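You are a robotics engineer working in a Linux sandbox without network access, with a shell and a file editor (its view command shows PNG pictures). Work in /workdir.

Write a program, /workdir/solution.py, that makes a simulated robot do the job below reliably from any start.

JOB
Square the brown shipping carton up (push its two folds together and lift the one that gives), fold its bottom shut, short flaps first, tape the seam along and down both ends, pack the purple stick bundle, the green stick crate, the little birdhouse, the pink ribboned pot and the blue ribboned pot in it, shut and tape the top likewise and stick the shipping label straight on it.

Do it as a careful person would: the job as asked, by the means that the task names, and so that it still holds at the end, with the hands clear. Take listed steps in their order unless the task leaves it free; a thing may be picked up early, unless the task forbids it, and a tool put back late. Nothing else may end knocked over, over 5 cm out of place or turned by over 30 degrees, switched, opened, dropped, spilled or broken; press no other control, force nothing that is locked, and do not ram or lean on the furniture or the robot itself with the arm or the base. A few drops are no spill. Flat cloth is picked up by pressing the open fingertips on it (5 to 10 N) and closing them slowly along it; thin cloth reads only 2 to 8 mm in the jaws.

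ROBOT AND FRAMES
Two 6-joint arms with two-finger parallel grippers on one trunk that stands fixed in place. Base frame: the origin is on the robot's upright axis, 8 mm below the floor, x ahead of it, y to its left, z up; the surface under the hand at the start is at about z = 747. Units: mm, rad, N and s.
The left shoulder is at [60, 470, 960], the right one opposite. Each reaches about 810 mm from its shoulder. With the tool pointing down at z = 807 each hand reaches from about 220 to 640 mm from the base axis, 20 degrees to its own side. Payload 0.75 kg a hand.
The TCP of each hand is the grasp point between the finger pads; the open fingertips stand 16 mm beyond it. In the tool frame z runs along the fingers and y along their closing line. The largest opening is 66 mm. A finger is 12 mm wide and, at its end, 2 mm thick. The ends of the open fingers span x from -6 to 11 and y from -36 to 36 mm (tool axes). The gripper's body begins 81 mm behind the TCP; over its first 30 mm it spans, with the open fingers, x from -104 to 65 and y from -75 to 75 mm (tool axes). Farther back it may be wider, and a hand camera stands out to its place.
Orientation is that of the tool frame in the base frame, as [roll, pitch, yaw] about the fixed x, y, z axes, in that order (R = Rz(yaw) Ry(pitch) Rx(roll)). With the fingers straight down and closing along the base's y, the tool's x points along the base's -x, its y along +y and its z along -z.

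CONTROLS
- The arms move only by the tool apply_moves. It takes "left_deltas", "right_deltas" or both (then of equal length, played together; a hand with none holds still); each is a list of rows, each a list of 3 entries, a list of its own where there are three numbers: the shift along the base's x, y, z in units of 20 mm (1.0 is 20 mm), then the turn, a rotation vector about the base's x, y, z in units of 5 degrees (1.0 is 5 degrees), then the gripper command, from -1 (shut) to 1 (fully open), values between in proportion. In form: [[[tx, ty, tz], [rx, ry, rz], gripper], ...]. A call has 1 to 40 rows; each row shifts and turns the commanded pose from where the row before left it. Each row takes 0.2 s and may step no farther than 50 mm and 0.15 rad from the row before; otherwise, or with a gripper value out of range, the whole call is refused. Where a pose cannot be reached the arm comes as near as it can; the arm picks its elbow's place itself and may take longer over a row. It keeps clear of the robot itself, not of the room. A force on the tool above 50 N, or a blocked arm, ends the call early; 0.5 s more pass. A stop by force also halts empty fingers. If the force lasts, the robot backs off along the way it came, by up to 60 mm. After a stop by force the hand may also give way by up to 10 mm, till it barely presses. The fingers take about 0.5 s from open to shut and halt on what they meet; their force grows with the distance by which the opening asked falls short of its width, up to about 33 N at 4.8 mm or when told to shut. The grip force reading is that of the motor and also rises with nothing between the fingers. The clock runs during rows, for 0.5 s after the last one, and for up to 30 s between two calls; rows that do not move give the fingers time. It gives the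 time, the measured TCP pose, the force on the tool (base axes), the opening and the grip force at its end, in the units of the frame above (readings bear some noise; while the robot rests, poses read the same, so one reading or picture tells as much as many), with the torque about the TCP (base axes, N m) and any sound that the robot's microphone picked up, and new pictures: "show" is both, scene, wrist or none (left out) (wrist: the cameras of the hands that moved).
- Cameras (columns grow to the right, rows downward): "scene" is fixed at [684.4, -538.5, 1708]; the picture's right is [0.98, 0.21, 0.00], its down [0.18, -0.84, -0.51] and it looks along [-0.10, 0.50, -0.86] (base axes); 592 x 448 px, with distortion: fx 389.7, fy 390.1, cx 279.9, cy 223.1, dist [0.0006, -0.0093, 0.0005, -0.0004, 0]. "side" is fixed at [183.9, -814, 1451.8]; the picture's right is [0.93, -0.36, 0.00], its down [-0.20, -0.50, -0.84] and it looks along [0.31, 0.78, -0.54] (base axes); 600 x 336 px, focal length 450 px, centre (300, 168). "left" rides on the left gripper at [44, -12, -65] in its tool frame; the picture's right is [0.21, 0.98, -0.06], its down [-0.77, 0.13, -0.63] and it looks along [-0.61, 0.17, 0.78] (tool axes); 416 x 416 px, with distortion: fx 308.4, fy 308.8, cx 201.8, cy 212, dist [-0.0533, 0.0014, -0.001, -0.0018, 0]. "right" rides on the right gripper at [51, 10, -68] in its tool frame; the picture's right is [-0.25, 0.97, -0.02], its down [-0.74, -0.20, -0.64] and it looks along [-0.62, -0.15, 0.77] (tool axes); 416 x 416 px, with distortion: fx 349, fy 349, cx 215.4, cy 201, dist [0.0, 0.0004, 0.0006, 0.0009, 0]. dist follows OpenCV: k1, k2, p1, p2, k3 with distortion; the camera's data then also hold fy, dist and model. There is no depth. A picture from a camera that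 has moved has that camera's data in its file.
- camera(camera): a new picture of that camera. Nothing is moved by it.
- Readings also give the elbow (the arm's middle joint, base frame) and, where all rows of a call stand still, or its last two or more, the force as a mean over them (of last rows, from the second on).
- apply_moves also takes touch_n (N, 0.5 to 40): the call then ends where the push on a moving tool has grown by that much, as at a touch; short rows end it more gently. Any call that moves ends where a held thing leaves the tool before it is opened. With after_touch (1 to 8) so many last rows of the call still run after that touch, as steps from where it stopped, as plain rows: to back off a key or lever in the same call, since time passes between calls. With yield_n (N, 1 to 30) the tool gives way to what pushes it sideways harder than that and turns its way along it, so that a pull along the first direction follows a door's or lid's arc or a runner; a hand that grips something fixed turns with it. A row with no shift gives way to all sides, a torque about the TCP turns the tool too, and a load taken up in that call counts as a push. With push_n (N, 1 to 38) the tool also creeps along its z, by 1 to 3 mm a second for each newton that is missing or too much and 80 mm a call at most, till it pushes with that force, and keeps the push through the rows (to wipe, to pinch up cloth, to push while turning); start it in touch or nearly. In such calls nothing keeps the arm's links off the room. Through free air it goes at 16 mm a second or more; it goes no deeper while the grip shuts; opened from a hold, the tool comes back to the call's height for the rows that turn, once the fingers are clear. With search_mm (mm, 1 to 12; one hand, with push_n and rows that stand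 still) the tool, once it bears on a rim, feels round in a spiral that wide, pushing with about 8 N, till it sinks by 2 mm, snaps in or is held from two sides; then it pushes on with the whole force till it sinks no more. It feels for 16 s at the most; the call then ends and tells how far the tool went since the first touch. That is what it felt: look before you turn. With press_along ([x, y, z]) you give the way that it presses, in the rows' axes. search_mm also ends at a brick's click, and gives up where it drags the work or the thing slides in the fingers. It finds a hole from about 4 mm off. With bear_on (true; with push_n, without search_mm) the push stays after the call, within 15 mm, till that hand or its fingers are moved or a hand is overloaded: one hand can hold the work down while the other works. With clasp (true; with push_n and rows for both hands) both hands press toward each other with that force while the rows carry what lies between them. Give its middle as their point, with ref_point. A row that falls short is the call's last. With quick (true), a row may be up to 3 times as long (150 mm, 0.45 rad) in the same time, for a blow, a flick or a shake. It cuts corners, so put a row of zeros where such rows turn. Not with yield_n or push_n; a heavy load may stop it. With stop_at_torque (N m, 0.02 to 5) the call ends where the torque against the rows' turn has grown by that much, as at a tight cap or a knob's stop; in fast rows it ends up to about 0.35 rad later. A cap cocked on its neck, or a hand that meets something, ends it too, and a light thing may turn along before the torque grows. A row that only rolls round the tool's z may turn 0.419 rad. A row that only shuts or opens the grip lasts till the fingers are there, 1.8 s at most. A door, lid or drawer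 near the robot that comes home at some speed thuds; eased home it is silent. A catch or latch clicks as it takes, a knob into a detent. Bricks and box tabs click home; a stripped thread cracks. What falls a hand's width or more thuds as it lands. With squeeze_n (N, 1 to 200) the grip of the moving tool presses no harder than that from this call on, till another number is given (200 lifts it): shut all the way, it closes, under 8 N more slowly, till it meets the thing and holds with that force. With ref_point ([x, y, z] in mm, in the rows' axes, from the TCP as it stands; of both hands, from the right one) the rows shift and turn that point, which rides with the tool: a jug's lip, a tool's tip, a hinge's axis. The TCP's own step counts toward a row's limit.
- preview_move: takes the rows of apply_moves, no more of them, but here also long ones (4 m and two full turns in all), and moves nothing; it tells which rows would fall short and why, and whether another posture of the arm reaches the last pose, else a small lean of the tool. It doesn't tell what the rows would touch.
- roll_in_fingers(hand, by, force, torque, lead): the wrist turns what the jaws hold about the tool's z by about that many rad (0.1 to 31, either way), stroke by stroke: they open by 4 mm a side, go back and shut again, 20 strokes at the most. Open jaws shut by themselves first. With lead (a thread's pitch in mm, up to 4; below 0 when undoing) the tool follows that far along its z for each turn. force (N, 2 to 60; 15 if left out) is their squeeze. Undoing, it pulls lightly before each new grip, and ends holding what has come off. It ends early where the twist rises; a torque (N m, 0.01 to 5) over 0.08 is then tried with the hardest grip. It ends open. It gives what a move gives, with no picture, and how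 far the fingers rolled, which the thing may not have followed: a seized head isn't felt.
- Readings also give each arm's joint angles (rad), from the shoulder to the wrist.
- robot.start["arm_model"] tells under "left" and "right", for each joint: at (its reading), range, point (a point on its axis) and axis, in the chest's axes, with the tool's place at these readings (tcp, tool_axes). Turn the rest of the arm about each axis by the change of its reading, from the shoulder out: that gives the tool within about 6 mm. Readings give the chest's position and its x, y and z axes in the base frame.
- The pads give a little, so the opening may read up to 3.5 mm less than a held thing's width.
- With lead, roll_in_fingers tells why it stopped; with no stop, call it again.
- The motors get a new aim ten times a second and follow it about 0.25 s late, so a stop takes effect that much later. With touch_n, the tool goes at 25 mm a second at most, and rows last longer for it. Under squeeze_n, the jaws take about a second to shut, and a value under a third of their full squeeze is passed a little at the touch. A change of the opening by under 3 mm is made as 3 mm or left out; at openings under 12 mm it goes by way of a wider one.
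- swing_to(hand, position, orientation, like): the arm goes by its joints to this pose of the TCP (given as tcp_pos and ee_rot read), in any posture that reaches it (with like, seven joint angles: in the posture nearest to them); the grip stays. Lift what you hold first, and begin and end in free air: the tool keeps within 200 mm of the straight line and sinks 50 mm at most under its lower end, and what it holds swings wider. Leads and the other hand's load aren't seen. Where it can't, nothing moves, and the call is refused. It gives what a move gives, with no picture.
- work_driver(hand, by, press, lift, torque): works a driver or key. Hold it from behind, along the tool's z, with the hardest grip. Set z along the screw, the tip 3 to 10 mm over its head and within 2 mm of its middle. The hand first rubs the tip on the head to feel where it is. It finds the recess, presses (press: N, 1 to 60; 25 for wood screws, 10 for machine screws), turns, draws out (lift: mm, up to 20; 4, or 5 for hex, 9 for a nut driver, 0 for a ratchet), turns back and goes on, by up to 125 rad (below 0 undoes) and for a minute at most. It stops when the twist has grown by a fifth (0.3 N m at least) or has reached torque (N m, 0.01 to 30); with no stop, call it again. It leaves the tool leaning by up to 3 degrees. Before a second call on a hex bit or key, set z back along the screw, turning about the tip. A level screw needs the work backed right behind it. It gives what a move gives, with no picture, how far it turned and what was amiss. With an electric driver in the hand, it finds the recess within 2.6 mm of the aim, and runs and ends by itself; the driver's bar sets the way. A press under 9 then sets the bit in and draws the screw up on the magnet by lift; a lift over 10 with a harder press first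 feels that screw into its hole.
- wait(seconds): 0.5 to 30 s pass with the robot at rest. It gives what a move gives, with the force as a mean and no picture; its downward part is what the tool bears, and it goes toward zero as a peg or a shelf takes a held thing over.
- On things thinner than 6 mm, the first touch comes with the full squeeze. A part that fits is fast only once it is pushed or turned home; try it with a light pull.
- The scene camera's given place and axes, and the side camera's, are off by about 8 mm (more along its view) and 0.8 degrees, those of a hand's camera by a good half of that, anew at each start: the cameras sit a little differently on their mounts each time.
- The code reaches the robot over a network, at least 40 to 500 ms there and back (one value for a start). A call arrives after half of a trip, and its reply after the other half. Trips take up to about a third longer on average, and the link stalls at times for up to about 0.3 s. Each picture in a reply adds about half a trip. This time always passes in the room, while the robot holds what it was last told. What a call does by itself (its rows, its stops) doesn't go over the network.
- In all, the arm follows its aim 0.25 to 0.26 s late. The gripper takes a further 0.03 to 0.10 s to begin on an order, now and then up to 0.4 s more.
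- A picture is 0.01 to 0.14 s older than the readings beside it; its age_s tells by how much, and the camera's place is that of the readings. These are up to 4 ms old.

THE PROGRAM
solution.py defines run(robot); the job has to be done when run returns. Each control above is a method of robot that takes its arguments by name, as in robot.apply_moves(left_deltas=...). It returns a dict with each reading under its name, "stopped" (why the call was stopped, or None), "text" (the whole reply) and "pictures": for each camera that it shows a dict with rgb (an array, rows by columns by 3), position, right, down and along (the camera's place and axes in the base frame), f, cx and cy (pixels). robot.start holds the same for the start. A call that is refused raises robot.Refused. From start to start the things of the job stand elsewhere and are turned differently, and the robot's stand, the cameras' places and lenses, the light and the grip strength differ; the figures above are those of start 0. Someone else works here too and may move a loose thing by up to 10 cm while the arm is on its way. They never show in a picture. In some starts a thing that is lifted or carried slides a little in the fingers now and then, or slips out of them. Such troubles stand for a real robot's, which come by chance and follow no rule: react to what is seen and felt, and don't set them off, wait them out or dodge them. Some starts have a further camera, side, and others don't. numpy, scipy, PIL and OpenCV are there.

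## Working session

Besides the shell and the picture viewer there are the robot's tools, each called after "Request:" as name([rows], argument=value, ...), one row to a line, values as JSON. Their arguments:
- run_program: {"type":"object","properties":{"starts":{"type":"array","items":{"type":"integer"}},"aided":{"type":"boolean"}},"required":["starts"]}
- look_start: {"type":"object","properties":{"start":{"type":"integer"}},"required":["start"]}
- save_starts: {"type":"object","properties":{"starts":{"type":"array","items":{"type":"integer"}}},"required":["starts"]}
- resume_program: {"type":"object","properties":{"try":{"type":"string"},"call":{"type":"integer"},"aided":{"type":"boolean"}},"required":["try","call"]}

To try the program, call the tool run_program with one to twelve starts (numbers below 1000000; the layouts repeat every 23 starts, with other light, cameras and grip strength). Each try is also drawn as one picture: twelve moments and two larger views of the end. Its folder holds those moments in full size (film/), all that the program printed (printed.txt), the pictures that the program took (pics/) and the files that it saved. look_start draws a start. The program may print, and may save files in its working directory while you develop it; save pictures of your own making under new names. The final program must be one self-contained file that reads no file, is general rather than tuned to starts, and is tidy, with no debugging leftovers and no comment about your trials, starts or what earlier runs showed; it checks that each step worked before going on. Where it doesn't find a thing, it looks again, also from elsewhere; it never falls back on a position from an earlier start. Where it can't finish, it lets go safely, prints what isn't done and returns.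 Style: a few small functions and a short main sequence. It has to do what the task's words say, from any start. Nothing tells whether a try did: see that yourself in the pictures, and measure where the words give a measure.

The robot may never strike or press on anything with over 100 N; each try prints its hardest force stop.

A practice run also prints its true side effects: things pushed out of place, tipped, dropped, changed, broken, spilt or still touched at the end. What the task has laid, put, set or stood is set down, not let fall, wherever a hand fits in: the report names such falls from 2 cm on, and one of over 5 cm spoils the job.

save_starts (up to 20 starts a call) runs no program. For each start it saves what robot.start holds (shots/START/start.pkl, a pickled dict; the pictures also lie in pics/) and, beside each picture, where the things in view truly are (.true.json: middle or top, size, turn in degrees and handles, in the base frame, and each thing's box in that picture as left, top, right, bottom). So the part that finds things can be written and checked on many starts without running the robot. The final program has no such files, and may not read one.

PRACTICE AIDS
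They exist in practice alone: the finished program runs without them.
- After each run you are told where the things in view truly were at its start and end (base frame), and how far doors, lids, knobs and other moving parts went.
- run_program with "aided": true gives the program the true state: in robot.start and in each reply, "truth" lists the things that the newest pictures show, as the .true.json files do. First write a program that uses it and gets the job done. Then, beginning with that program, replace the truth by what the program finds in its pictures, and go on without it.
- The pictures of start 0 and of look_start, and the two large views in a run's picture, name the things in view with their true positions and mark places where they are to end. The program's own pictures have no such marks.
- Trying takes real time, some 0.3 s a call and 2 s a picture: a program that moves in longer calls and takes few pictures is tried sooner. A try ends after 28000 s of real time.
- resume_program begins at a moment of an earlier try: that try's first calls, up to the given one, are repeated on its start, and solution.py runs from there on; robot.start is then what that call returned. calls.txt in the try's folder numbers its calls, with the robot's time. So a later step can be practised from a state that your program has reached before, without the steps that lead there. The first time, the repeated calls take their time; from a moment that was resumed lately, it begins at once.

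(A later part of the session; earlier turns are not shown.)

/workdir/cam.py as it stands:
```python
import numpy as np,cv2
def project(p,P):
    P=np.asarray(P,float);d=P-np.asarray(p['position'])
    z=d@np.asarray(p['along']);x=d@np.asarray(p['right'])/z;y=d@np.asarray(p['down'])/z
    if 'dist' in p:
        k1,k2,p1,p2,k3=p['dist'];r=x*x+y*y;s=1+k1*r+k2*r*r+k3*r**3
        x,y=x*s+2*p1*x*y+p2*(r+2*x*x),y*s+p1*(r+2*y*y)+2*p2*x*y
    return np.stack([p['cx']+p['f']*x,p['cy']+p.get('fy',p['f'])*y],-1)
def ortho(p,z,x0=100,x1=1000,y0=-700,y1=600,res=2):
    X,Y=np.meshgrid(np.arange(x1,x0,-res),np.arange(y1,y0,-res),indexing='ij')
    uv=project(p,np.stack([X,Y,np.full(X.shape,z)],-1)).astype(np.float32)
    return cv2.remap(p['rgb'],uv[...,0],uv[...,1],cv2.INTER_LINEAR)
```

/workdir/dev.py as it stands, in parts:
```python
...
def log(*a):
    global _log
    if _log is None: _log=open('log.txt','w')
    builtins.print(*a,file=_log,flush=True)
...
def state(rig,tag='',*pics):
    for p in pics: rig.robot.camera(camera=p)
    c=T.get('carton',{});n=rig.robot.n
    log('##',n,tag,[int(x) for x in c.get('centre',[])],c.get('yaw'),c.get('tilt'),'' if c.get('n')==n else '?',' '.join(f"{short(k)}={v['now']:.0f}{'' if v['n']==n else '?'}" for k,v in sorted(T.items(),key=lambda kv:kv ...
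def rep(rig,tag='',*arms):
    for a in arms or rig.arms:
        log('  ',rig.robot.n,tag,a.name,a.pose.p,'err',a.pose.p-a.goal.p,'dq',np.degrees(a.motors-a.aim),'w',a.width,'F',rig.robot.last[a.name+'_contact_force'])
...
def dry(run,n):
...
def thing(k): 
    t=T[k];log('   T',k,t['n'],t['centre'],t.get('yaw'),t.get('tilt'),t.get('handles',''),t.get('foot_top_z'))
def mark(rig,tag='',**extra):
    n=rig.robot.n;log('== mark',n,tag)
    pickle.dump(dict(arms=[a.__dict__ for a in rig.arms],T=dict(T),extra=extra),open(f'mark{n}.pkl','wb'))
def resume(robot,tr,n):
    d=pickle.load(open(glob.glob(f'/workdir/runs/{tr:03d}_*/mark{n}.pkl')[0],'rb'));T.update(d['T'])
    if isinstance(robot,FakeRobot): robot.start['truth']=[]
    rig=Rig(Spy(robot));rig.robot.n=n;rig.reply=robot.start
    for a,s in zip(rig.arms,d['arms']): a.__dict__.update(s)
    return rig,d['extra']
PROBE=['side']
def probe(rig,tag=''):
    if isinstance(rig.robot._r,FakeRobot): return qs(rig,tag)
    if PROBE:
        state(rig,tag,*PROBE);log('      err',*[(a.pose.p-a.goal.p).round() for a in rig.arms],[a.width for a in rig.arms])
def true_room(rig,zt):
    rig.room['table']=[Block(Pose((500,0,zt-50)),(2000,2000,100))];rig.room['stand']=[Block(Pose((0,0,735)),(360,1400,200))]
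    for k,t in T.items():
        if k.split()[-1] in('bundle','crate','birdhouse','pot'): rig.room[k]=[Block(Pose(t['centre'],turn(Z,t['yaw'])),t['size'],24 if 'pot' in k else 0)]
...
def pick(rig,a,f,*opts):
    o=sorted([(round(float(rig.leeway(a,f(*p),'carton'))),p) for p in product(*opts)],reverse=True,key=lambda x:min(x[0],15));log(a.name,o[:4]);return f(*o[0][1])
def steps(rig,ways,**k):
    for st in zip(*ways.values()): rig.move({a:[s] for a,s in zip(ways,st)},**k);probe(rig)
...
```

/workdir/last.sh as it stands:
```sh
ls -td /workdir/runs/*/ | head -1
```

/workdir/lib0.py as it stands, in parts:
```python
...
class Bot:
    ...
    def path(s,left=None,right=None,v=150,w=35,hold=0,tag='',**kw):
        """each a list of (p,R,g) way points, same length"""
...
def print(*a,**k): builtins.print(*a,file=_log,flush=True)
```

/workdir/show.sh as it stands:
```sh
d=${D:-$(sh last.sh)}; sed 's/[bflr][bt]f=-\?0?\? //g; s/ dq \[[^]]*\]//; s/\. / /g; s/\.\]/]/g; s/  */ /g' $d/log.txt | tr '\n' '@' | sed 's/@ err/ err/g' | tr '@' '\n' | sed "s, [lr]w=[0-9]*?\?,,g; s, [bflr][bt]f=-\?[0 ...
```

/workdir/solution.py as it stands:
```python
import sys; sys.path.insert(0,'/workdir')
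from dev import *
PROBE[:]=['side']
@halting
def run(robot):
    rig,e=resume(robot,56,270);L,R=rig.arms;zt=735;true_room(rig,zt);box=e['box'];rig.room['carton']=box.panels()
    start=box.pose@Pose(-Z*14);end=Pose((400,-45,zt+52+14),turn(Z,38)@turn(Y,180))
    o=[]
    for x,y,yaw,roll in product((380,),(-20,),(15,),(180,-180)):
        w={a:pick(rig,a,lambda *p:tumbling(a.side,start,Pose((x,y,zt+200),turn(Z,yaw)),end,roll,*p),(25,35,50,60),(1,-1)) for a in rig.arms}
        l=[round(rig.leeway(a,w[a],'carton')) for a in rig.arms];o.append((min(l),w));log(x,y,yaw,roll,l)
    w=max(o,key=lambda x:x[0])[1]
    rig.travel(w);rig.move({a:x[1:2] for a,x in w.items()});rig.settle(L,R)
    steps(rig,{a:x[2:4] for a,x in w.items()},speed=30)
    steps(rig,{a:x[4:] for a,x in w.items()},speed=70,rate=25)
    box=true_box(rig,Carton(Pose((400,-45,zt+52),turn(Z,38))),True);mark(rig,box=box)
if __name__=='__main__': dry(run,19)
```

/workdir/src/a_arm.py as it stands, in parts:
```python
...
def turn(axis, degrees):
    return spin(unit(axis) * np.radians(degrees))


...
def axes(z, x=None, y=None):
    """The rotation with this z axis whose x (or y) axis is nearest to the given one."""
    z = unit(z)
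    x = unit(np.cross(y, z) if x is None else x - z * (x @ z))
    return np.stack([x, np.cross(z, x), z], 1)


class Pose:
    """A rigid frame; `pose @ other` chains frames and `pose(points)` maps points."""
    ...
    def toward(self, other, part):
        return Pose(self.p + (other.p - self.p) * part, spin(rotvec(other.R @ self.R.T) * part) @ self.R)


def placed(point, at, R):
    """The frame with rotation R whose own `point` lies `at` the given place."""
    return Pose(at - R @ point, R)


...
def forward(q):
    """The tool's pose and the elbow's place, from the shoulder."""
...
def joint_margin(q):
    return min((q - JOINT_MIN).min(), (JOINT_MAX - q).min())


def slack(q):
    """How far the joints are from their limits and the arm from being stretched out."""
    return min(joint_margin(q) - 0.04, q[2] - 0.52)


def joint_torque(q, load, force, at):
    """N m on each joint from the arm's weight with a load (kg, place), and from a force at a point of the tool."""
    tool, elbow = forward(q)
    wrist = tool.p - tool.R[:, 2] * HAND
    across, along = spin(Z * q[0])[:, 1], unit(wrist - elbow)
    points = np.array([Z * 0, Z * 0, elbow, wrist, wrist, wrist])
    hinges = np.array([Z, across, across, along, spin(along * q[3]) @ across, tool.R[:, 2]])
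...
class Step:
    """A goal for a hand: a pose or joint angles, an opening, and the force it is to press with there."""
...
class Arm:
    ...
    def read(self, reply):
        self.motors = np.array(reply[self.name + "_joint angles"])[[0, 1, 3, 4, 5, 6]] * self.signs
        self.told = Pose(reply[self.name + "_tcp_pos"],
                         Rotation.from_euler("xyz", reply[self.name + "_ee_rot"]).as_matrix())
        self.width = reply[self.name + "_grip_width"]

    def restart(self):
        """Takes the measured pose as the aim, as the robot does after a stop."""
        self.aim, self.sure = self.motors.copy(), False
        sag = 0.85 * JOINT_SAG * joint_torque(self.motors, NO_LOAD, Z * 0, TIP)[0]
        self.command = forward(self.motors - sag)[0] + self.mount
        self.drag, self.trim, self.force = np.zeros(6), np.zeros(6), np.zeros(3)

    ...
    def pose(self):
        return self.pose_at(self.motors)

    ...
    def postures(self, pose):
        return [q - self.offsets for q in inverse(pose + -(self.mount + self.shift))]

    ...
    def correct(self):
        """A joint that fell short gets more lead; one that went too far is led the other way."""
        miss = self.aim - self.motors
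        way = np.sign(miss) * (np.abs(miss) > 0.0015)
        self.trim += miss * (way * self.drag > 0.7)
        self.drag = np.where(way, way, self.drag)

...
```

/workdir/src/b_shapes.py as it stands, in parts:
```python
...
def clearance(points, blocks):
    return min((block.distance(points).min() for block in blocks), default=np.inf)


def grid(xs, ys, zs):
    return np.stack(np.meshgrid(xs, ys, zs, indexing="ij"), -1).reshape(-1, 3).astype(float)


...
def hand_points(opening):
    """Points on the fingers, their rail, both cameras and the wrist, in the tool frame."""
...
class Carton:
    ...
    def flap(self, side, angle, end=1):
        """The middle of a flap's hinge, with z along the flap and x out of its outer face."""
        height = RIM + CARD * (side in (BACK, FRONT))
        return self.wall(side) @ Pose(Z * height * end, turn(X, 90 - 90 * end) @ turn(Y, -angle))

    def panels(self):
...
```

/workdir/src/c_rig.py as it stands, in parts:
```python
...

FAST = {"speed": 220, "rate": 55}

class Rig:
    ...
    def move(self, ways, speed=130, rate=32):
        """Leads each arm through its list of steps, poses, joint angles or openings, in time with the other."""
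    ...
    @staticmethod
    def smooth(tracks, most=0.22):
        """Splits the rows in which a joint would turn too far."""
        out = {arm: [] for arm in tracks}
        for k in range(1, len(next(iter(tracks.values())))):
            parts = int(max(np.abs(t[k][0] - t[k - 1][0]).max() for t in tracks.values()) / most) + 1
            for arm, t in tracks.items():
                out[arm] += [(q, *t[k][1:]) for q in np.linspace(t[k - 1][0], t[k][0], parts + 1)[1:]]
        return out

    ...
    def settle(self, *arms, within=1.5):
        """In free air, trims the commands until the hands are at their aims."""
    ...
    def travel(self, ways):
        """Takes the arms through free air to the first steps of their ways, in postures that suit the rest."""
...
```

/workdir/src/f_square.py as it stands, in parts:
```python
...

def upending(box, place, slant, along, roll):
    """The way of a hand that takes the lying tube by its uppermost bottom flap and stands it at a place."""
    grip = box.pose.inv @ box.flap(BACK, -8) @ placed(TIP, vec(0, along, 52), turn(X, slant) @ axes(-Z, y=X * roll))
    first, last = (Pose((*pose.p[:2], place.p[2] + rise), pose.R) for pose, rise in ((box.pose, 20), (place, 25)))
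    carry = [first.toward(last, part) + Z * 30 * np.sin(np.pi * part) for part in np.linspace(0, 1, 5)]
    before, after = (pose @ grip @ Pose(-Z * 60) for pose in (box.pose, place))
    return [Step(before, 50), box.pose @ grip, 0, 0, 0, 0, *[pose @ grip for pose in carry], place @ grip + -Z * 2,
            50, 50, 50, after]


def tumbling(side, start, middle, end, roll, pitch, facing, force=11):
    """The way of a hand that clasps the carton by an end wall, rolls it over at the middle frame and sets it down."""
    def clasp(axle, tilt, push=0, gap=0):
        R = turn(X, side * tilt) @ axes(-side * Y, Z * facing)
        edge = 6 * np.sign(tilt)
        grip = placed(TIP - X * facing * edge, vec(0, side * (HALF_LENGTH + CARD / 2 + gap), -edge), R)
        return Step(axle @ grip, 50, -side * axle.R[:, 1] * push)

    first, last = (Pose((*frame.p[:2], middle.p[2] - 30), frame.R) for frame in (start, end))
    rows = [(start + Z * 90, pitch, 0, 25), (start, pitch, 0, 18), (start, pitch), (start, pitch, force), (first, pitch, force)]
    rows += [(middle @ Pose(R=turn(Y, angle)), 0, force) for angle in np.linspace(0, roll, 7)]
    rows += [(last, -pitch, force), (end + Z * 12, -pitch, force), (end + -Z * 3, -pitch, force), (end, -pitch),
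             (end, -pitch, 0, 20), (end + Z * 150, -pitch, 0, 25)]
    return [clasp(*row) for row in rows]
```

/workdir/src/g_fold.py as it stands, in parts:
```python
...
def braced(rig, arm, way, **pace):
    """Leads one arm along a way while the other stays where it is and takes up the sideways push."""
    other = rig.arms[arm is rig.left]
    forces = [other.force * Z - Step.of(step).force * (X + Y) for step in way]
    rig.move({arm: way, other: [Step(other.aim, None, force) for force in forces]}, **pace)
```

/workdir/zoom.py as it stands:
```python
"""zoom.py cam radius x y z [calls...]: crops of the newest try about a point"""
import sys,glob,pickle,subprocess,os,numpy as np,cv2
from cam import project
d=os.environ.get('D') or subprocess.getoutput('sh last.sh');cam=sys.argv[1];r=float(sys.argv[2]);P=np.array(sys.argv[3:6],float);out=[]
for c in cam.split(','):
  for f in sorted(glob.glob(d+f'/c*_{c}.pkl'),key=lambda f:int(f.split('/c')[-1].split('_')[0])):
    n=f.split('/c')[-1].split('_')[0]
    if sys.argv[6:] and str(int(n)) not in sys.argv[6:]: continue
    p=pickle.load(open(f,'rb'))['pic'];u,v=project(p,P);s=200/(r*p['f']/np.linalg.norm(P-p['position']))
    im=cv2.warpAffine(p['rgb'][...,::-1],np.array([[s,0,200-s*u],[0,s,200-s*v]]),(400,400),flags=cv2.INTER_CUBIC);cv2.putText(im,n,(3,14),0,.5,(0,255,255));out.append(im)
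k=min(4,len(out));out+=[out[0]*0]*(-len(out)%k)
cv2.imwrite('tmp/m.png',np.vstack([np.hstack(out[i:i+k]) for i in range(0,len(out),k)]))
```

```bash
cd /workdir && python3 - <<'E'
s=open('src/c_rig.py').read()
s=s.replace('''    def smooth(tracks, most=0.22):
        """Splits the rows in which a joint would turn too far."""
        out = {arm: [] for arm in tracks}
        for k in range(1, len(next(iter(tracks.values())))):
            parts = int(max(np.abs(t[k][0] - t[k - 1][0]).max() for t in tracks.values()) / most) + 1
''','''    def smooth(tracks):
        """Splits the rows that are too long."""
        out = {arm: [] for arm in tracks}
        for k in range(1, len(next(iter(tracks.values())))):
            parts = int(max(stride(t[k - 1][0], t[k][0]) for t in tracks.values())) + 1
''')
s=s.replace('FAST = {"speed": 220, "rate": 55}','FAST = {"speed": 200, "rate": 36}')
open('src/c_rig.py','w').write(s)
s=open('src/a_arm.py').read()
s=s.replace('''def slack(q):
    """How far the joints are from their limits and the arm from being stretched out."""
    return min(joint_margin(q) - 0.04, q[2] - 0.52)
''','''def slack(q):
    """How far the joints are from their limits, the arm from being stretched out and the hand from the forearm."""
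    bracket = np.arccos(-0.88 * np.sin(q[4]) * np.cos(q[5]) - 0.46 * np.cos(q[4]))
    return min(joint_margin(q) - 0.04, q[2] - 0.52, bracket - 0.5)


def stride(a, b):
    """The step between two postures, in rows."""
    p, q = forward(a)[0], forward(b)[0]
    return max(np.abs(b - a).max() / 0.22, np.linalg.norm(q.p - p.p) / 44, np.linalg.norm(q.R - p.R) / 0.186)
''')
s=s.replace("self.trim += miss * (way * self.drag > 0.7)","self.trim = np.clip(self.trim + miss * (way * self.drag > 0.7), -0.03, 0.03)")
open('src/a_arm.py','w').write(s)
s=open('solution.py').read()
s=s.replace("    o=[]\n","    R.restart();o=[]\n")
open('solution.py','w').write(s)
E
cat > tmp/t.py <<'E'
import sys; sys.path.insert(0,'/workdir')
from dev import *
@halting
def run(robot):
    rig,e=resume(robot,56,270);L,R=rig.arms;zt=735;true_room(rig,zt);box=e['box'];rig.room['carton']=box.panels()
    start=box.pose@Pose(-Z*14);end=Pose((400,-45,zt+52+14),turn(Z,38)@turn(Y,180))
    for l in tumbling(1,start,Pose((380,-20,zt+200),turn(Z,15)),end,180,25,1): log(np.degrees(L.postures(l.to)[1]).round().astype(int),{k[:6]:round(clearance(l.to(hand_points(50)),b)) for k,b in rig.room.items() if clearance(l.to(hand_points(50)),b)<30})
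if __name__=='__main__': dry(run,19)
E
python3 tmp/t.py
```

```text
[ -69    5  131  -50  -27 -144] {}
[ -69   22  132  -32  -40 -166] {'stand': -11, 'carton': 13}
[ -68   23  128  -31  -38 -165] {'stand': -11, 'carton': -1}
[ -68   23  128  -31  -38 -165] {'stand': -11, 'carton': -1}
[ -68   15  128  -39  -31 -156] {'stand': 24, 'carton': -1}
[-35  23 135  44 -72 163] {'carton': 13}
[-35  23 135  44 -72 133] {'carton': 9}
[-35  23 135  44 -72 103] {'carton': 11}
[-35  23 135  44 -72  73] {'carton': 18}
[-35  23 135  44 -72  43] {'carton': 24}
[-35  23 135  44 -72  13] {'carton': 24}
[-35  23 135  44 -72 -17] {'carton': 13}
[-62  13 130 -16 -28   9] {'carton': -2}
[-62  31 130 -10 -44   2] {'stand': 16, 'carton': -2}
[-62  34 129 -10 -47   2] {'stand': 11, 'carton': -2}
[-62  33 130 -10 -46   2] {'stand': 13, 'carton': -2}
[-62  32 134 -10 -49   1] {'stand': 1, 'carton': 15}
[-63   2 134 -24 -21  18] {}
```

```bash
cd /workdir && python3 - <<'E'
s=open('src/f_square.py').read()
i=s.index('def tumbling(')
s=s[:i]+'''def tumbling(side, start, middle, end, roll, pitch, facing, force=11):
    """The way of a hand that clasps the carton by an end wall, rolls it over at the middle frame and sets it down.

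    The right hand turns it with two fingertips; the shut fingers of the left one are its pivot."""
    def clasp(axle, angle, tilt, push=0, gap=0):
        frame, tilt = (axle, pitch) if side > 0 else (axle @ Pose(R=turn(Y, angle)), tilt)
        at = Y * side * (HALF_LENGTH + CARD / 2 + gap)
        grip = placed(TIP - X * facing * 6 * np.sign(tilt), at - Z * 6 * np.sign(tilt) * (side < 0),
                      turn(X, side * tilt) @ axes(-side * Y, Z * facing))
        return Step(frame @ grip, 0 if side > 0 else 50, -side * axle.R[:, 1] * push)

    first, last = (Pose((*frame.p[:2], middle.p[2] - 30), frame.R) for frame in (start, end))
    rows = [(start + Z * 90, 0, pitch, 0, 25), (start, 0, pitch, 0, 18), (start, 0, pitch), (start, 0, pitch, force),
            (first, 0, pitch, force), *[(middle, angle, 0, force) for angle in np.linspace(0, roll, 7)]]
    rows += [(frame, roll, -pitch, *press) for frame, *press in
             [(last, force), (end + Z * 12, force), (end + -Z * 3, force), (end,), (end, 0, 20), (end + Z * 150, 0, 25)]]
    return [clasp(*row) for row in rows]
'''
open('src/f_square.py','w').write(s)
s=open('solution.py').read()
s=s.replace("turn(Z,38)@turn(Y,180)","turn(Z,38)").replace("(25,35,50,60)","(50,60,66)").replace("product((380,),(-20,),(15,)","product((380,),(-50,),(22,)")
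open('solution.py','w').write(s)
E
python3 solution.py | head -8
```

```text
left [(25, (60, -1)), (25, (66, -1)), (13, (50, -1)), (-26, (66, 1))]
right [(0, (66, -1)), (-9, (60, -1)), (-15, (60, 1)), (-15, (66, 1))]
380 -50 22 180 [25, 0]
left [(25, (60, -1)), (25, (66, -1)), (13, (50, -1)), (-26, (66, 1))]
right [(0, (66, 1)), (-9, (60, 1)), (-15, (60, -1)), (-15, (66, -1))]
380 -50 22 -180 [25, 0]
   q  [-63.  20. 105.  21.  28. -34.] [  29.   50.   51.   24.   85. -109.]
   q  [-63.  20. 105.  21.  28. -34.] [  29.   50.   51.   24.   85. -109.]
```

Request:
resume_program(try="056_start19", call=270, aided=true)

```text
start 19: the program ran to its end; ended at 276 s after 29 calls; force stops 1, the hardest at 57 N; side effects: pc carton right bottom is still touched; pc carton front bottom is still touched; picture: runs/058_start19/film.png
truly, at the start (base frame, mm): brown shipping carton middle [426.0, 81.0, 737.0], turned -95.0 degrees; purple stick bundle middle [285.0, 307.0, 747.0], turned -72.0 degrees; brown shipping carton inside top [381.0, 85.0, 824.0], turned -95.0 degrees; green stick crate middle [371.0, 316.0, 751.0], turned -141.0 degrees; little birdhouse middle [620.0, -34.0, 766.0], turned -118.0 degrees; pink ribboned pot middle [599.0, 199.0, 766.0], turned 133.0 degrees; blue ribboned pot middle [535.0, 296.0, 766.0], turned -168.0 degrees; shipping label middle [673.0, -326.0, 811.0], turned -99.0 degrees; brown shipping carton back wall middle [411.0, -88.0, 747.0], turned to 178.0 degrees (shut 90.0, open 0.0); brown shipping carton back bottom flap middle [318.0, -80.0, 747.0], turned to 0.0 degrees (shut 90.0, open 0.0); brown shipping carton back top flap middle [505.0, -96.0, 747.0], turned to 0.0 degrees (shut 90.0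, open 0.0); red tape gun middle [426.0, -342.0, 764.0], turned 0.0 degrees; brown shipping carton front bottom flap middle [332.0, 89.0, 737.0], turned to 0.0 degrees (shut 90.0, open 0.0); brown shipping carton front top flap middle [519.0, 74.0, 737.0], turned to 0.0 degrees (shut 90.0, open 0.0); brown shipping carton left wall middle [428.0, 116.0, 744.0], turned to 2.0 degrees (shut 90.0, open 0.0); brown shipping carton left bottom flap middle [339.0, 124.0, 744.0], turned to 0.0 degrees (shut 90.0, open 0.0)
truly, at the end (base frame, mm): brown shipping carton middle [373.0, -40.0, 872.0], turned -58.0 degrees; purple stick bundle middle [285.0, 307.0, 747.0], turned -72.0 degrees; brown shipping carton inside top [446.0, 7.0, 916.0], turned -58.0 degrees; green stick crate middle [371.0, 316.0, 751.0], turned -141.0 degrees; little birdhouse middle [620.0, -34.0, 766.0], turned -118.0 degrees; pink ribboned pot middle [599.0, 199.0, 766.0], turned 133.0 degrees; blue ribboned pot middle [535.0, 296.0, 766.0], turned -168.0 degrees; shipping label middle [673.0, -326.0, 811.0], turned -99.0 degrees; brown shipping carton right bottom flap middle [490.0, -60.0, 919.0], turned to 90.0 degrees (shut 90.0, open 0.0); brown shipping carton right wall middle [513.0, -97.0, 872.0], turned to 89.2 degrees (shut 90.0, open 0.0); brown shipping carton left bottom flap middle [405.0, 72.0, 919.0], turned to 90.0 degrees (shut 90.0, open 0.0); brown shipping carton front bottom flap middle [410.0, -17.0, 922.0], turned to 90.2 degrees (shut 90.0, open 0.0); brown shipping carton left wall middle [382.0, 109.0, 872.0], turned to 89.2 degrees (shut 90.0, open 0.0); brown shipping carton back bottom flap middle [485.0, 28.0, 922.0], turned to 90.2 degrees (shut 90.0, open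 0.0); brown shipping carton left top flap middle [382.0, 109.0, 782.0], turned to -0.6 degrees (shut 90.0, open 0.0); brown shipping carton front top flap middle [370.0, -42.0, 778.0], turned to -5.0 degrees (shut 90.0, open 0.0)
truly, parts that move: brown shipping carton back wall turns from 90 (shut) to 0 (open) degrees: 178 at the start, 90.8 to 178 on the way, 90.8 at the end; brown shipping carton back bottom flap turns from 90 (shut) to 0 (open) degrees: 0 at the start, 0 to 90.3 on the way, 90.2 at the end; brown shipping carton back top flap turns from 90 (shut) to 0 (open) degrees: 0 at the start, -0.3 to 0 on the way, -0.3 at the end; brown shipping carton front bottom flap turns from 90 (shut) to 0 (open) degrees: 0 at the start, 0 to 90.2 on the way, 90.2 at the end; brown shipping carton front top flap turns from 90 (shut) to 0 (open) degrees: 0 at the start, -5.1 to 0.2 on the way, -5 at the end; brown shipping carton left wall turns from 90 (shut) to 0 (open) degrees: 2 at the start, 2 to 89.2 on the way, 89.2 at the end; brown shipping carton left bottom flap turns from 90 (shut) to 0 (open) degrees: 0 at the start, 0 to 90 on the way, 90 at the end; brown shipping carton left top flap turns from 90 (shut) to 0 (open) degrees: -0.7 at the start, -0.7 to -0.6 on the way, -0.6 at the end
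```

```bash
cd /workdir && sh show.sh | tail -n +7; python3 zoom.py side 260 400 -45 880
```

```text
## 278 [345, -105, 872] -45.0 90 bbf=90 fbf=90 lbf=90 rbf=90 bw=91 err [-4 3 -5] [ 6 -8 -2] [0.0, 49.8]
## 280 [346, -106, 872] -45.0 90 bbf=90 fbf=90 lbf=90 rbf=90 bw=91 err [-3 1 -5] [ 6 -9 -2] [0.0, 49.8]
## 282 [347, -107, 872] -45.0 90 bbf=90 fbf=90 lbf=90 rbf=90 bw=91 err [-3 0 -3] [ 7 -10 -1] [0.0, 49.8]
## 284 [349, -38, 872] -69.0 90 bbf=90 fbf=90 lbf=90 rbf=90 bw=91 err [ 1 -7 8] [-11 13 -0] [0.0, 49.8]
## 286 [349, -38, 872] -69.0 90 bbf=90 fbf=90 lbf=90 rbf=90 bw=91 err [ 1 -8 9] [-10 11 -1] [0.0, 49.8]
## 288 [349, -38, 872] -69.0 90 bbf=90 fbf=90 lbf=90 rbf=90 bw=91 err [ 1 -8 9] [-11 11 -0] [0.0, 49.8]
## 290 [349, -38, 872] -69.0 90 bbf=90 fbf=90 lbf=90 rbf=90 bw=91 err [ 1 -8 9] [-11 11 -1] [0.0, 49.8]
## 292 [349, -38, 872] -69.0 90 bbf=90 fbf=90 lbf=90 rbf=90 bw=91 err [ 1 -8 9] [-11 11 -1] [0.0, 49.8]
## 294 [349, -38, 872] -69.0 90 bbf=90 fbf=90 lbf=90 rbf=90 bw=91 err [ 1 -8 9] [-11 11 -1] [0.0, 49.8]
## 296 [349, -38, 872] -69.0 90 bbf=90 fbf=90 lbf=90 rbf=90 bw=91 err [ 1 -8 9] [-11 11 -1] [0.0, 49.8]
## 298 [364, -35, 872] -60.0 90 bbf=90 fbf=90 lbf=90 rbf=90 bw=91 err [ 9 -5 20] [-11 17 20] [0.0, 49.2]
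!! STOP call 299 stopped in row 4 (right hand): the force on the tool passed its limit at 57 N (the readings are from after the
HALT Halt() [16, 15, 115, 46, 28, 31]
```

```bash
cd /workdir && python3 zoom.py side 200 400 -45 900 278 280 282 284; python3 - <<'E'
import pickle
for n in(278,280,282,284):
    r=pickle.load(open(f'/workdir/runs/058_start19/c{n}_side.pkl','rb'))['read'];print(r['left_contact_force'],r['right_contact_force'],r['left_tcp_pos'],r['right_tcp_pos'])
E
```

```text
[-12.7, 18.7, 0.2] [28.7, 9.0, -2.2] [312.7, 48.8, 867.7] [499.3, -140.0, 868.4]
[-20.7, 28.1, 0.0] [30.3, -2.9, -2.7] [313.7, 47.3, 867.5] [499.1, -141.4, 868.6]
[-14.1, 17.5, -9.4] [13.4, -13.1, -6.2] [314.3, 46.4, 918.0] [499.9, -141.7, 917.5]
[-2.6, 1.1, -8.9] [1.1, 1.5, 3.4] [331.7, 61.2, 957.2] [422.9, -167.3, 936.0]
```

View /workdir/tmp/m.png

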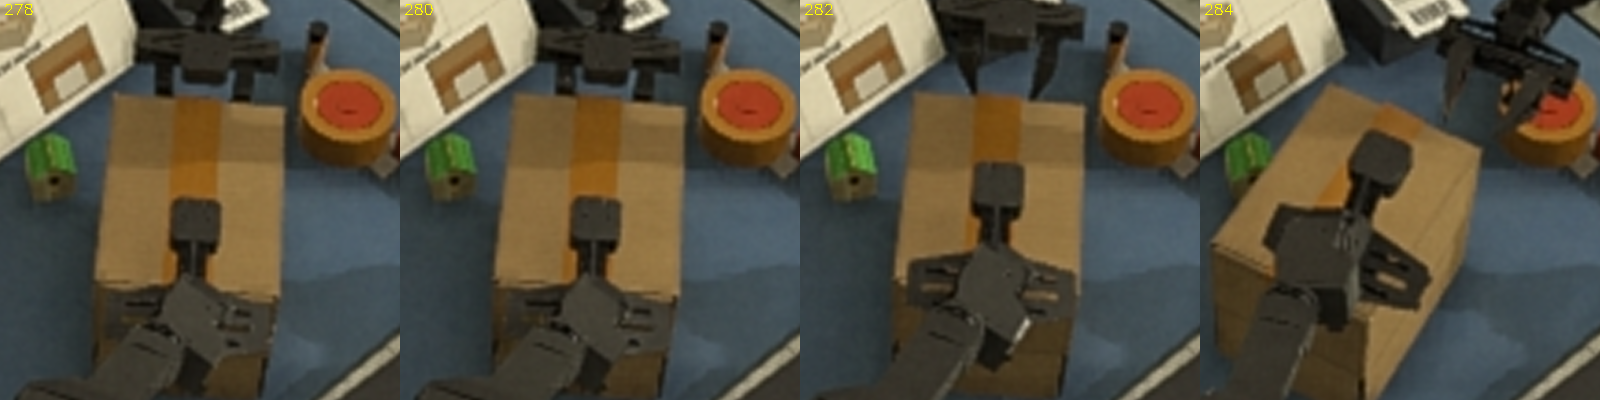

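```bash
cd /workdir && cat > solution.py <<'E'
import sys; sys.path.insert(0,'/workdir')
from dev import *
PROBE[:]=['side']
@halting
def run(robot):
    rig,e=resume(robot,56,270);L,R=rig.arms;zt=735;true_room(rig,zt);box=e['box'];rig.room['carton']=box.panels()
    start=box.pose@Pose(-Z*14);end=Pose((400,-45,zt+52+14),turn(Z,38));R.restart()
    mk=lambda f,p:{a:tumbling(a.side,start,Pose((380,-50,zt+200),turn(Z,22)),end,180,p,-1,f) for a in rig.arms}
    w=mk(6,55)
    rig.travel(mk(6,66));rig.move({a:x[1:2] for a,x in w.items()});rig.settle(L,R);probe(rig,'near')
    for f in(4,14):
        w=mk(f,50)
        steps(rig,{a:x[2:4] for a,x in w.items()},speed=30)
        for h in(10,20,30,15,0):
            steps(rig,{a:[Step(x[3].to+Z*h,None,x[3].force)] for a,x in w.items()},speed=30);rep(rig)
        rig.move({a:x[1:2] for a,x in w.items()});rig.settle(L,R);probe(rig,'near')
if __name__=='__main__': dry(run,19)
E
python3 solution.py | tail -1
```

```text
(no output)
```

Request:
resume_program(try="056_start19", call=270, aided=true)

```text
start 19: the program ran to its end; ended at 279 s after 48 calls; force stops 0; side effects: none; picture: runs/059_start19/film.png
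truly, at the start (base frame, mm): brown shipping carton middle [426.0, 81.0, 737.0], turned -95.0 degrees; purple stick bundle middle [285.0, 307.0, 747.0], turned -72.0 degrees; brown shipping carton inside top [381.0, 85.0, 824.0], turned -95.0 degrees; green stick crate middle [371.0, 316.0, 751.0], turned -141.0 degrees; little birdhouse middle [620.0, -34.0, 766.0], turned -118.0 degrees; pink ribboned pot middle [599.0, 199.0, 766.0], turned 133.0 degrees; blue ribboned pot middle [535.0, 296.0, 766.0], turned -168.0 degrees; shipping label middle [673.0, -326.0, 811.0], turned -99.0 degrees; brown shipping carton back wall middle [411.0, -88.0, 747.0], turned to 178.0 degrees (shut 90.0, open 0.0); brown shipping carton back bottom flap middle [318.0, -80.0, 747.0], turned to 0.0 degrees (shut 90.0, open 0.0); brown shipping carton back top flap middle [505.0, -96.0, 747.0], turned to 0.0 degrees (shut 90.0, open 0.0); red tape gun middle [426.0, -342.0, 764.0], turned 0.0 degrees; brown shipping carton front bottom flap middle [332.0, 89.0, 737.0], turned to 0.0 degrees (shut 90.0, open 0.0); brown shipping carton front top flap middle [519.0, 74.0, 737.0], turned to 0.0 degrees (shut 90.0, open 0.0); brown shipping carton left wall middle [428.0, 116.0, 744.0], turned to 2.0 degrees (shut 90.0, open 0.0); brown shipping carton left bottom flap middle [339.0, 124.0, 744.0], turned to 0.0 degrees (shut 90.0, open 0.0)
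truly, at the end (base frame, mm): brown shipping carton middle [344.0, -105.0, 872.0], turned -43.0 degrees; purple stick bundle middle [285.0, 307.0, 747.0], turned -72.0 degrees; brown shipping carton inside top [403.0, -42.0, 916.0], turned -43.0 degrees; green stick crate middle [371.0, 316.0, 751.0], turned -141.0 degrees; little birdhouse middle [620.0, -34.0, 766.0], turned -118.0 degrees; pink ribboned pot middle [599.0, 199.0, 766.0], turned 133.0 degrees; blue ribboned pot middle [535.0, 296.0, 766.0], turned -168.0 degrees; shipping label middle [673.0, -326.0, 811.0], turned -99.0 degrees; brown shipping carton left wall middle [316.0, 41.0, 872.0], turned to 89.2 degrees (shut 90.0, open 0.0); brown shipping carton right wall middle [493.0, -126.0, 872.0], turned to 89.2 degrees (shut 90.0, open 0.0); brown shipping carton left bottom flap middle [347.0, 11.0, 919.0], turned to 89.9 degrees (shut 90.0, open 0.0); brown shipping carton right bottom flap middle [462.0, -96.0, 919.0], turned to 89.9 degrees (shut 90.0, open 0.0); brown shipping carton right top flap middle [493.0, -126.0, 782.0], turned to 0.0 degrees (shut 90.0, open 0.0); brown shipping carton left top flap middle [315.0, 41.0, 782.0], turned to -0.7 degrees (shut 90.0, open 0.0); brown shipping carton front bottom flap middle [374.0, -74.0, 922.0], turned to 90.2 degrees (shut 90.0, open 0.0); brown shipping carton back bottom flap middle [435.0, -12.0, 922.0], turned to 90.2 degrees (shut 90.0, open 0.0)
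truly, parts that move: brown shipping carton back wall turns from 90 (shut) to 0 (open) degrees: 178 at the start, 90.8 to 178 on the way, 90.8 at the end; brown shipping carton back bottom flap turns from 90 (shut) to 0 (open) degrees: 0 at the start, 0 to 90.3 on the way, 90.2 at the end; brown shipping carton back top flap turns from 90 (shut) to 0 (open) degrees: 0 at the start, -0.3 to 0 on the way, -0.3 at the end; brown shipping carton front bottom flap turns from 90 (shut) to 0 (open) degrees: 0 at the start, 0 to 90.2 on the way, 90.2 at the end; brown shipping carton front top flap turns from 90 (shut) to 0 (open) degrees: 0 at the start, 0 to 0 on the way, 0 at the end; brown shipping carton left wall turns from 90 (shut) to 0 (open) degrees: 2 at the start, 2 to 89.2 on the way, 89.2 at the end; brown shipping carton left bottom flap turns from 90 (shut) to 0 (open) degrees: 0 at the start, 0 to 90 on the way, 89.9 at the end; brown shipping carton left top flap turns from 90 (shut) to 0 (open) degrees: -0.7 at the start, -0.7 to -0.7 on the way, -0.7 at the end
```

```bash
cd /workdir && sh show.sh | sed 's/ [bflr]bf=90//g'
```

```text
## 282 near [344, -106, 872] -45.0 90 bw=91 err [-1 -1 -1] [-1 1 0] [0.0, 49.8]
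## 284 [346, -107, 872] -45.0 90 bw=91 err [-2 1 -4] [ 6 -8 -0] [0.0, 49.8]
## 286 [346, -107, 872] -45.0 90 bw=91 err [-3 1 -5] [ 4 -9 -2] [0.0, 49.8]
## 288 [345, -106, 872] -45.0 90 bw=91 err [-4 1 -4] [ 5 -8 -0] [0.0, 49.8]
 288 left [311.3 47.4 878.6] err [-3.5 1.4 -4.5] w 0.0 F [-6.6, 10.4, -6.3]
 288 right [ 502.1 -144.6 876.8] err [ 4.9 -7.8 -0.4] w 49.8 F [7.5, -8.2, -9.0]
## 290 [346, -107, 872] -45.0 90 bw=91 err [-2 1 -2] [ 6 -8 2] [0.0, 49.8]
 290 left [312.6 46.6 891.1] err [-2.2 0.6 -2 ] w 0.0 F [-6.7, 10.0, -7.2]
 290 right [ 503.4 -144.6 889.5] err [ 6.2 -7.7 2.3] w 49.8 F [6.4, -7.8, -7.1]
## 292 [346, -107, 872] -45.0 90 bw=91 err [-2 0 -2] [ 7 -7 5] [0.0, 49.8]
 292 left [312.8 46.4 901.6] err [-2 0.4 -1.5] w 0.0 F [-6.9, 9.2, -8.2]
 292 right [ 504.5 -144 902.3] err [ 7.3 -7.1 5.2] w 49.8 F [33.6, 4.5, -2.2]
## 294 [347, -108, 872] -45.0 90 bw=91 err [-3 -1 -2] [ 7 -8 3] [0.0, 49.8]
 294 left [312.1 44.9 885.9] err [-2.7 -1.1 -2.2] w 0.0 F [-6.9, 1.3, 6.2]
 294 right [ 504.3 -145.3 884.7] err [ 7.1 -8.5 2.6] w 49.8 F [10.4, -6.7, 5.0]
## 296 [346, -107, 872] -45.0 90 bw=91 err [-3 0 -4] [ 5 -9 -2] [0.0, 49.8]
 296 left [311.7 46.1 869.5] err [-3.1 0.1 -3.6] w 0.0 F [-5.3, 1.9, 4.7]
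 296 right [ 502.6 -145.8 864.9] err [ 5.4 -9 -2.2] w 49.8 F [-12.0, -15.6, 0.6]
## 299 near [344, -105, 872] -44.0 90 bw=91 err [-0 -0 1] [1 0 0] [0.0, 49.8]
## 301 [345, -105, 872] -45.0 90 bw=91 err [-3 2 -5] [ 6 -6 -1] [0.0, 49.8]
## 303 [346, -106, 872] -45.0 90 bw=91 err [-1 2 -5] [ 6 -8 -1] [0.0, 49.8]
## 305 [346, -107, 872] -45.0 90 bw=91 err [-1 1 -4] [ 6 -8 0] [0.0, 49.8]
 305 left [313.7 47.5 879 ] err [-1.1 1.5 -4.1] w 0.0 F [-15.2, 19.3, -8.6]
 305 right [ 502.8 -144.9 877.2] err [ 5.6 -8 0.1] w 49.8 F [14.2, -15.3, -6.2]
## 307 [347, -107, 872] -45.0 90 bw=91 err [-0 1 -4] [ 7 -9 -0] [0.0, 49.8]
 307 left [314.3 46.6 889.4] err [-0.5 0.5 -3.8] w 0.0 F [-16.3, 19.1, -9.3]
 307 right [ 503.8 -145.9 886.7] err [ 6.6 -9.1 -0.4] w 49.8 F [14.3, -15.4, -6.9]
## 309 [347, -108, 872] -45.0 90 bw=91 err [-1 -0 -2] [ 6 -10 -1] [0.0, 49.8]
 309 left [313.6 45.7 901 ] err [-1.2 -0.3 -2.2] w 0.0 F [-14.4, 17.1, -8.5]
 309 right [ 503.5 -146.5 896.3] err [ 6.3 -9.6 -0.8] w 49.8 F [13.6, -14.4, -7.0]
## 311 [348, -108, 872] -45.0 90 bw=91 err [-0 -1 -1] [ 8 -11 -1] [0.0, 49.8]
 311 left [314.7 45 887.5] err [-0.1 -1 -0.7] w 0.0 F [-12.6, 8.4, 8.0]
 311 right [ 504.8 -147.9 881.4] err [ 7.6 -11 -0.7] w 49.8 F [7.7, -19.0, 2.7]
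## 313 [348, -108, 872] -45.0 90 bw=91 err [-1 -1 -1] [ 7 -11 -1] [0.0, 49.8]
 313 left [313.9 45 871.8] err [-0.9 -1 -1.3] w 0.0 F [-12.2, 7.9, 7.2]
 313 right [ 504.2 -148.1 865.7] err [ 7 -11.3 -1.4] w 49.8 F [14.7, -16.6, 4.4]
## 318 near [344, -105, 872] -43.0 90 bw=91 err [-0 0 1] [0 0 0] [0.0, 49.8]
```

```bash
cd /workdir && python3 - <<'E'
s=open('src/f_square.py').read()
i=s.index('def upending(')
s=s[:i]+'''def carried(start, end, table):
    """Poses of the carton from one rest to another, clear of the table in between."""
    corners = grid((-90, 90), (0,), (-FLAP_END, FLAP_END))
    poses = [start.toward(end, part) for part in np.linspace(0, 1, 7)]
    return [pose + Z * (table + 25 - pose(corners)[:, 2].min()) for pose in poses] + [end + -Z * 2]


def upending(box, place, table, slant, along, roll):
    """The way of a hand that takes the lying carton by its uppermost flap and stands it at a place."""
    grip = box.pose.inv @ box.flap(BACK, -8) @ placed(TIP, vec(0, along, 52), turn(X, slant) @ axes(-Z, y=X * roll))
    before, after = (pose @ grip @ Pose(-Z * 60) for pose in (box.pose, place))
    carry = [pose @ grip for pose in carried(box.pose, place, table)]
    return [Step(before, 50), box.pose @ grip, None, 0, 0, 0, 0, *carry, None, 50, 50, 50, after]


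def toppling(box, place, table, pitch, roll):
    """The way of a hand that takes the upturned carton by the end of a flap it stands on and lays it on its side."""
    grip = placed(TIP, vec(-HALF_WIDTH, -91, 24 - FLAP_END), turn(X, -pitch) @ axes(Y, y=X * roll))
    carry = [pose @ grip for pose in carried(box.pose, place, table)]
    return [Step(box.pose @ (grip + vec(0, -55, 110)), 30), box.pose @ (grip + -Y * 50), box.pose @ grip, None, 0, 0, 0, 0,
            *carry, None, 22, 22, 22, place @ (grip + -Y * 60)]
'''
open('src/f_square.py','w').write(s)
E
cat > solution.py <<'E'
import sys; sys.path.insert(0,'/workdir')
from dev import *
PROBE[:]=['side']
@halting
def run(robot):
    rig,e=resume(robot,56,270);L,R=rig.arms;zt=735;true_room(rig,zt);box=e['box'];rig.room['carton']=box.panels();R.restart()
    lie=Pose((420,-30,zt+88.5),turn(Z,0)@turn(Y,90))
    w=pick(rig,R,lambda *p:toppling(box,lie,zt,*p),(35,45,28),(1,-1))
    h=pick(rig,L,lambda r,t:[Step(box.pose@placed(TIP,vec(-60,30,LID+z),turn(X,t)@axes(-Z,y=X*r)),30,-Z*f) for z,f in((50,0),(0,0),(0,22),(0,0),(120,0))],(1,-1),(0,-15,-30))
    rig.travel({L:h,R:w});rig.go(L,*h[1:3],speed=60);rig.go(R,w[1]);rig.settle(R);probe(rig,'near')
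    braced(rig,R,[Step(w[2],None,box.pose.R@Y*3)],speed=35);probe(rig,'in');state(rig,'','right');braced(rig,R,w[3:8]+[w[2]]);state(rig,'','right');rig.go(L,*h[3:],h[-1].to+Y*150);probe(rig,'held')
    steps(rig,{R:w[8:16]},speed=70,rate=25);rig.go(R,*w[16:]);probe(rig,'lying')
    for k in('back wall','left wall','right wall','carton'): thing(k)
    mark(rig,lie=lie)
if __name__=='__main__': dry(run,19)
E
python3 solution.py | head -20
```

```text
right [(16, (35, -1)), (20, (45, 1)), (20, (45, -1)), (8, (28, -1))]
left [(25, (1, -30)), (25, (-1, -30)), (-32, (1, 0)), (-32, (1, -15))]
   q near [-66.  33.  70.  15.  51. -29.] [  15.   58.   70.   46.   87. -137.]
   q in [-66.  33.  70.  15.  51. -29.] [  20.   54.   78.   49.   82. -138.]
## 276  [344, -106, 872] -45.0 90 ? bbf=90? fbf=90? lbf=90? rbf=90? btf=-2? ftf=0? ltf=-1? rtf=0? bw=91? lw=89? rw=89?
## 278  [344, -106, 872] -45.0 90 ? bbf=90? fbf=90? lbf=90? rbf=90? btf=-2? ftf=0? ltf=-1? rtf=0? bw=91? lw=89? rw=89?
   q held [-57.   3.  91.   9.  57. -16.] [  20.   54.   78.   49.   82. -138.]
   q  [-57.   3.  91.   9.  57. -16.] [  20.   51.   79.   49.   83. -136.]
   q  [-57.   3.  91.   9.  57. -16.] [  20.   46.   87.   52.   88. -123.]
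   q  [-57.   3.  91.   9.  57. -16.] [  20.   41.   94.   56.   92. -110.]
   q  [-57.   3.  91.   9.  57. -16.] [ 21.  37. 100.  61.  95. -96.]
   q  [-57.   3.  91.   9.  57. -16.] [ 22.  35. 104.  68.  96. -82.]
   q  [-57.   3.  91.   9.  57. -16.] [ 23.  34. 107.  75.  96. -67.]
   q  [-57.   3.  91.   9.  57. -16.] [ 25.  34. 107.  83.  95. -53.]
   q  [-57.   3.  91.   9.  57. -16.] [ 25.  39. 107.  83.  95. -56.]
   q lying [-57.   3.  91.   9.  57. -16.] [ 17.  36. 112.  75.  98. -60.]
   T back wall 270 [468.0, 15.0, 872.0] None None  None
   T left wall 270 [320.0, 41.0, 872.0] None None  None
   T right wall 270 [492.0, -132.0, 872.0] None None  None
   T carton 270 [344.0, -106.0, 872.0] -45.0 90  [821.0, 922.0]
```

Request:
resume_program(try="056_start19", call=270, aided=true)

```text
start 19: the program ran to its end; ended at 280 s after 37 calls; force stops 0; side effects: pc carton right top is still touched; picture: runs/060_start19/film.png
truly, at the start (base frame, mm): brown shipping carton middle [426.0, 81.0, 737.0], turned -95.0 degrees; purple stick bundle middle [285.0, 307.0, 747.0], turned -72.0 degrees; brown shipping carton inside top [381.0, 85.0, 824.0], turned -95.0 degrees; green stick crate middle [371.0, 316.0, 751.0], turned -141.0 degrees; little birdhouse middle [620.0, -34.0, 766.0], turned -118.0 degrees; pink ribboned pot middle [599.0, 199.0, 766.0], turned 133.0 degrees; blue ribboned pot middle [535.0, 296.0, 766.0], turned -168.0 degrees; shipping label middle [673.0, -326.0, 811.0], turned -99.0 degrees; brown shipping carton back wall middle [411.0, -88.0, 747.0], turned to 178.0 degrees (shut 90.0, open 0.0); brown shipping carton back bottom flap middle [318.0, -80.0, 747.0], turned to 0.0 degrees (shut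 90.0, open 0.0); brown shipping carton back top flap middle [505.0, -96.0, 747.0], turned to 0.0 degrees (shut 90.0, open 0.0); red tape gun middle [426.0, -342.0, 764.0], turned 0.0 degrees; brown shipping carton front bottom flap middle [332.0, 89.0, 737.0], turned to 0.0 degrees (shut 90.0, open 0.0); brown shipping carton front top flap middle [519.0, 74.0, 737.0], turned to 0.0 degrees (shut 90.0, open 0.0); brown shipping carton left wall middle [428.0, 116.0, 744.0], turned to 2.0 degrees (shut 90.0, open 0.0); brown shipping carton left bottom flap middle [339.0, 124.0, 744.0], turned to 0.0 degrees (shut 90.0, open 0.0)
truly, at the end (base frame, mm): brown shipping carton middle [396.0, -44.0, 913.0], turned -76.0 degrees; green stick crate middle [371.0, 316.0, 751.0], turned -141.0 degrees; little birdhouse middle [620.0, -34.0, 766.0], turned -118.0 degrees; pink ribboned pot middle [599.0, 199.0, 766.0], turned 133.0 degrees; blue ribboned pot middle [535.0, 296.0, 766.0], turned -168.0 degrees; shipping label middle [673.0, -326.0, 811.0], turned -99.0 degrees; brown shipping carton right top flap middle [341.0, -176.0, 822.0], turned to 10.4 degrees (shut 90.0, open 0.0); brown shipping carton front top flap middle [305.0, -67.0, 909.0], turned to -0.1 degrees (shut 90.0, open 0.0); brown shipping carton right wall middle [429.0, -162.0, 826.0], turned to 89.1 degrees (shut 90.0, open 0.0); brown shipping carton right bottom flap middle [464.0, -109.0, 827.0], turned to 89.9 degrees (shut 90.0, open 0.0); brown shipping carton front bottom flap middle [446.0, -31.0, 871.0], turned to 90.2 degrees (shut 90.0, open 0.0); brown shipping carton back top flap middle [312.0, -67.0, 737.0], turned to 2.2 degrees (shut 90.0, open 0.0); brown shipping carton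 left wall middle [370.0, 74.0, 826.0], turned to 89.1 degrees (shut 90.0, open 0.0); brown shipping carton left top flap middle [282.0, 53.0, 822.0], turned to -0.7 degrees (shut 90.0, open 0.0); brown shipping carton back wall middle [403.0, -44.0, 739.0], turned to 90.9 degrees (shut 90.0, open 0.0); brown shipping carton back bottom flap middle [450.0, -32.0, 784.0], turned to 90.2 degrees (shut 90.0, open 0.0)
truly, parts that move: brown shipping carton back wall turns from 90 (shut) to 0 (open) degrees: 178 at the start, 90.8 to 178 on the way, 90.9 at the end; brown shipping carton back bottom flap turns from 90 (shut) to 0 (open) degrees: 0 at the start, 0 to 90.3 on the way, 90.2 at the end; brown shipping carton back top flap turns from 90 (shut) to 0 (open) degrees: 0 at the start, -0.1 to 2.2 on the way, 2.2 at the end; brown shipping carton front bottom flap turns from 90 (shut) to 0 (open) degrees: 0 at the start, 0 to 90.3 on the way, 90.2 at the end; brown shipping carton front top flap turns from 90 (shut) to 0 (open) degrees: 0 at the start, -0.1 to 0.2 on the way, -0.1 at the end; brown shipping carton left wall turns from 90 (shut) to 0 (open) degrees: 2 at the start, 2 to 89.2 on the way, 89.1 at the end; brown shipping carton left bottom flap turns from 90 (shut) to 0 (open) degrees: 0 at the start, 0 to 90 on the way, 89.9 at the end; brown shipping carton left top flap turns from 90 (shut) to 0 (open) degrees: -0.7 at the start, -0.7 to -0.7 on the way, -0.7 at the end
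```

```bash
cd /workdir && sh show.sh | sed 's/ [bflr]bf=90?\?//g' | tail -n +3;  python3 zoom.py side 260 400 -45 850; python3 -c "
import cv2;i=cv2.imread('tmp/m.png');cv2.imwrite('tmp/m.png',cv2.resize(i,None,fx=.7,fy=.7,interpolation=3))"
```

```text
## 282 near [345, -108, 872] -45.0 90 bw=91 err [ 0 -2 5] [ 0 1 -1] [30.0, 29.7]
## 284 in [345, -107, 872] -45.0 90 bw=91 err [ 1 -2 6] [ 2 -4 -4] [30.0, 29.7]
## 285 [345, -107, 872] -45.0 90 rtf=26 bw=91?
## 287 [343, -107, 872] -45.0 90 rtf=25 bw=91?
## 289 held [341, -104, 872] -45.0 90 rtf=25 bw=91? err [ 1 -1 1] [-2 1 -4] [30.0, 2.6]
## 291 [342, -104, 898] -45.0 91 rtf=25 bw=91? err [ 0 -0 2] [-2 1 -3] [30.0, 2.6]
## 293 [342, -93, 937] -52.0 106 rtf=25 bw=91? err [ 0 -0 2] [-2 1 -2] [30.0, 2.6]
## 295 [349, -80, 964] -60.0 121 rtf=25 bw=91? err [ 0 -0 2] [-1 0 -2] [30.0, 2.6]
## 297 [361, -66, 977] -68.0 136 rtf=25 bw=91? err [ 0 -0 2] [-1 0 -2] [30.0, 2.6]
## 299 [378, -52, 974] -76.0 152 rtf=25 bw=91? err [ 0 -0 2] [-1 -1 -2] [30.0, 2.6]
## 301 [397, -40, 959] -83.0 167 rtf=25 bw=91 err [ 0 -0 2] [-2 -1 -1] [30.0, 2.6]
## 303 [420, -28, 932] -90.0 178 rtf=25 bw=91 err [ 0 -0 2] [-2 0 -0] [30.0, 2.6]
## 305 [421, -27, 911] -90.0 180 rtf=25 bw=91 err [ 0 -0 2] [-1 1 2] [30.0, 2.6]
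## 307 lying [396, -44, 913] -76.0 178 rtf=10 bw=91 err [ 0 -0 2] [-1 1 4] [30.0, 20.8]
 T back wall 307 [403.0, -44.0, 739.0] None None None
 T left wall 307 [370.0, 74.0, 826.0] None None None
 T right wall 270 [492.0, -132.0, 872.0] None None None
 T carton 307 [396.0, -44.0, 913.0] -76.0 178 [909.0, 916.0]
== mark 307 
```

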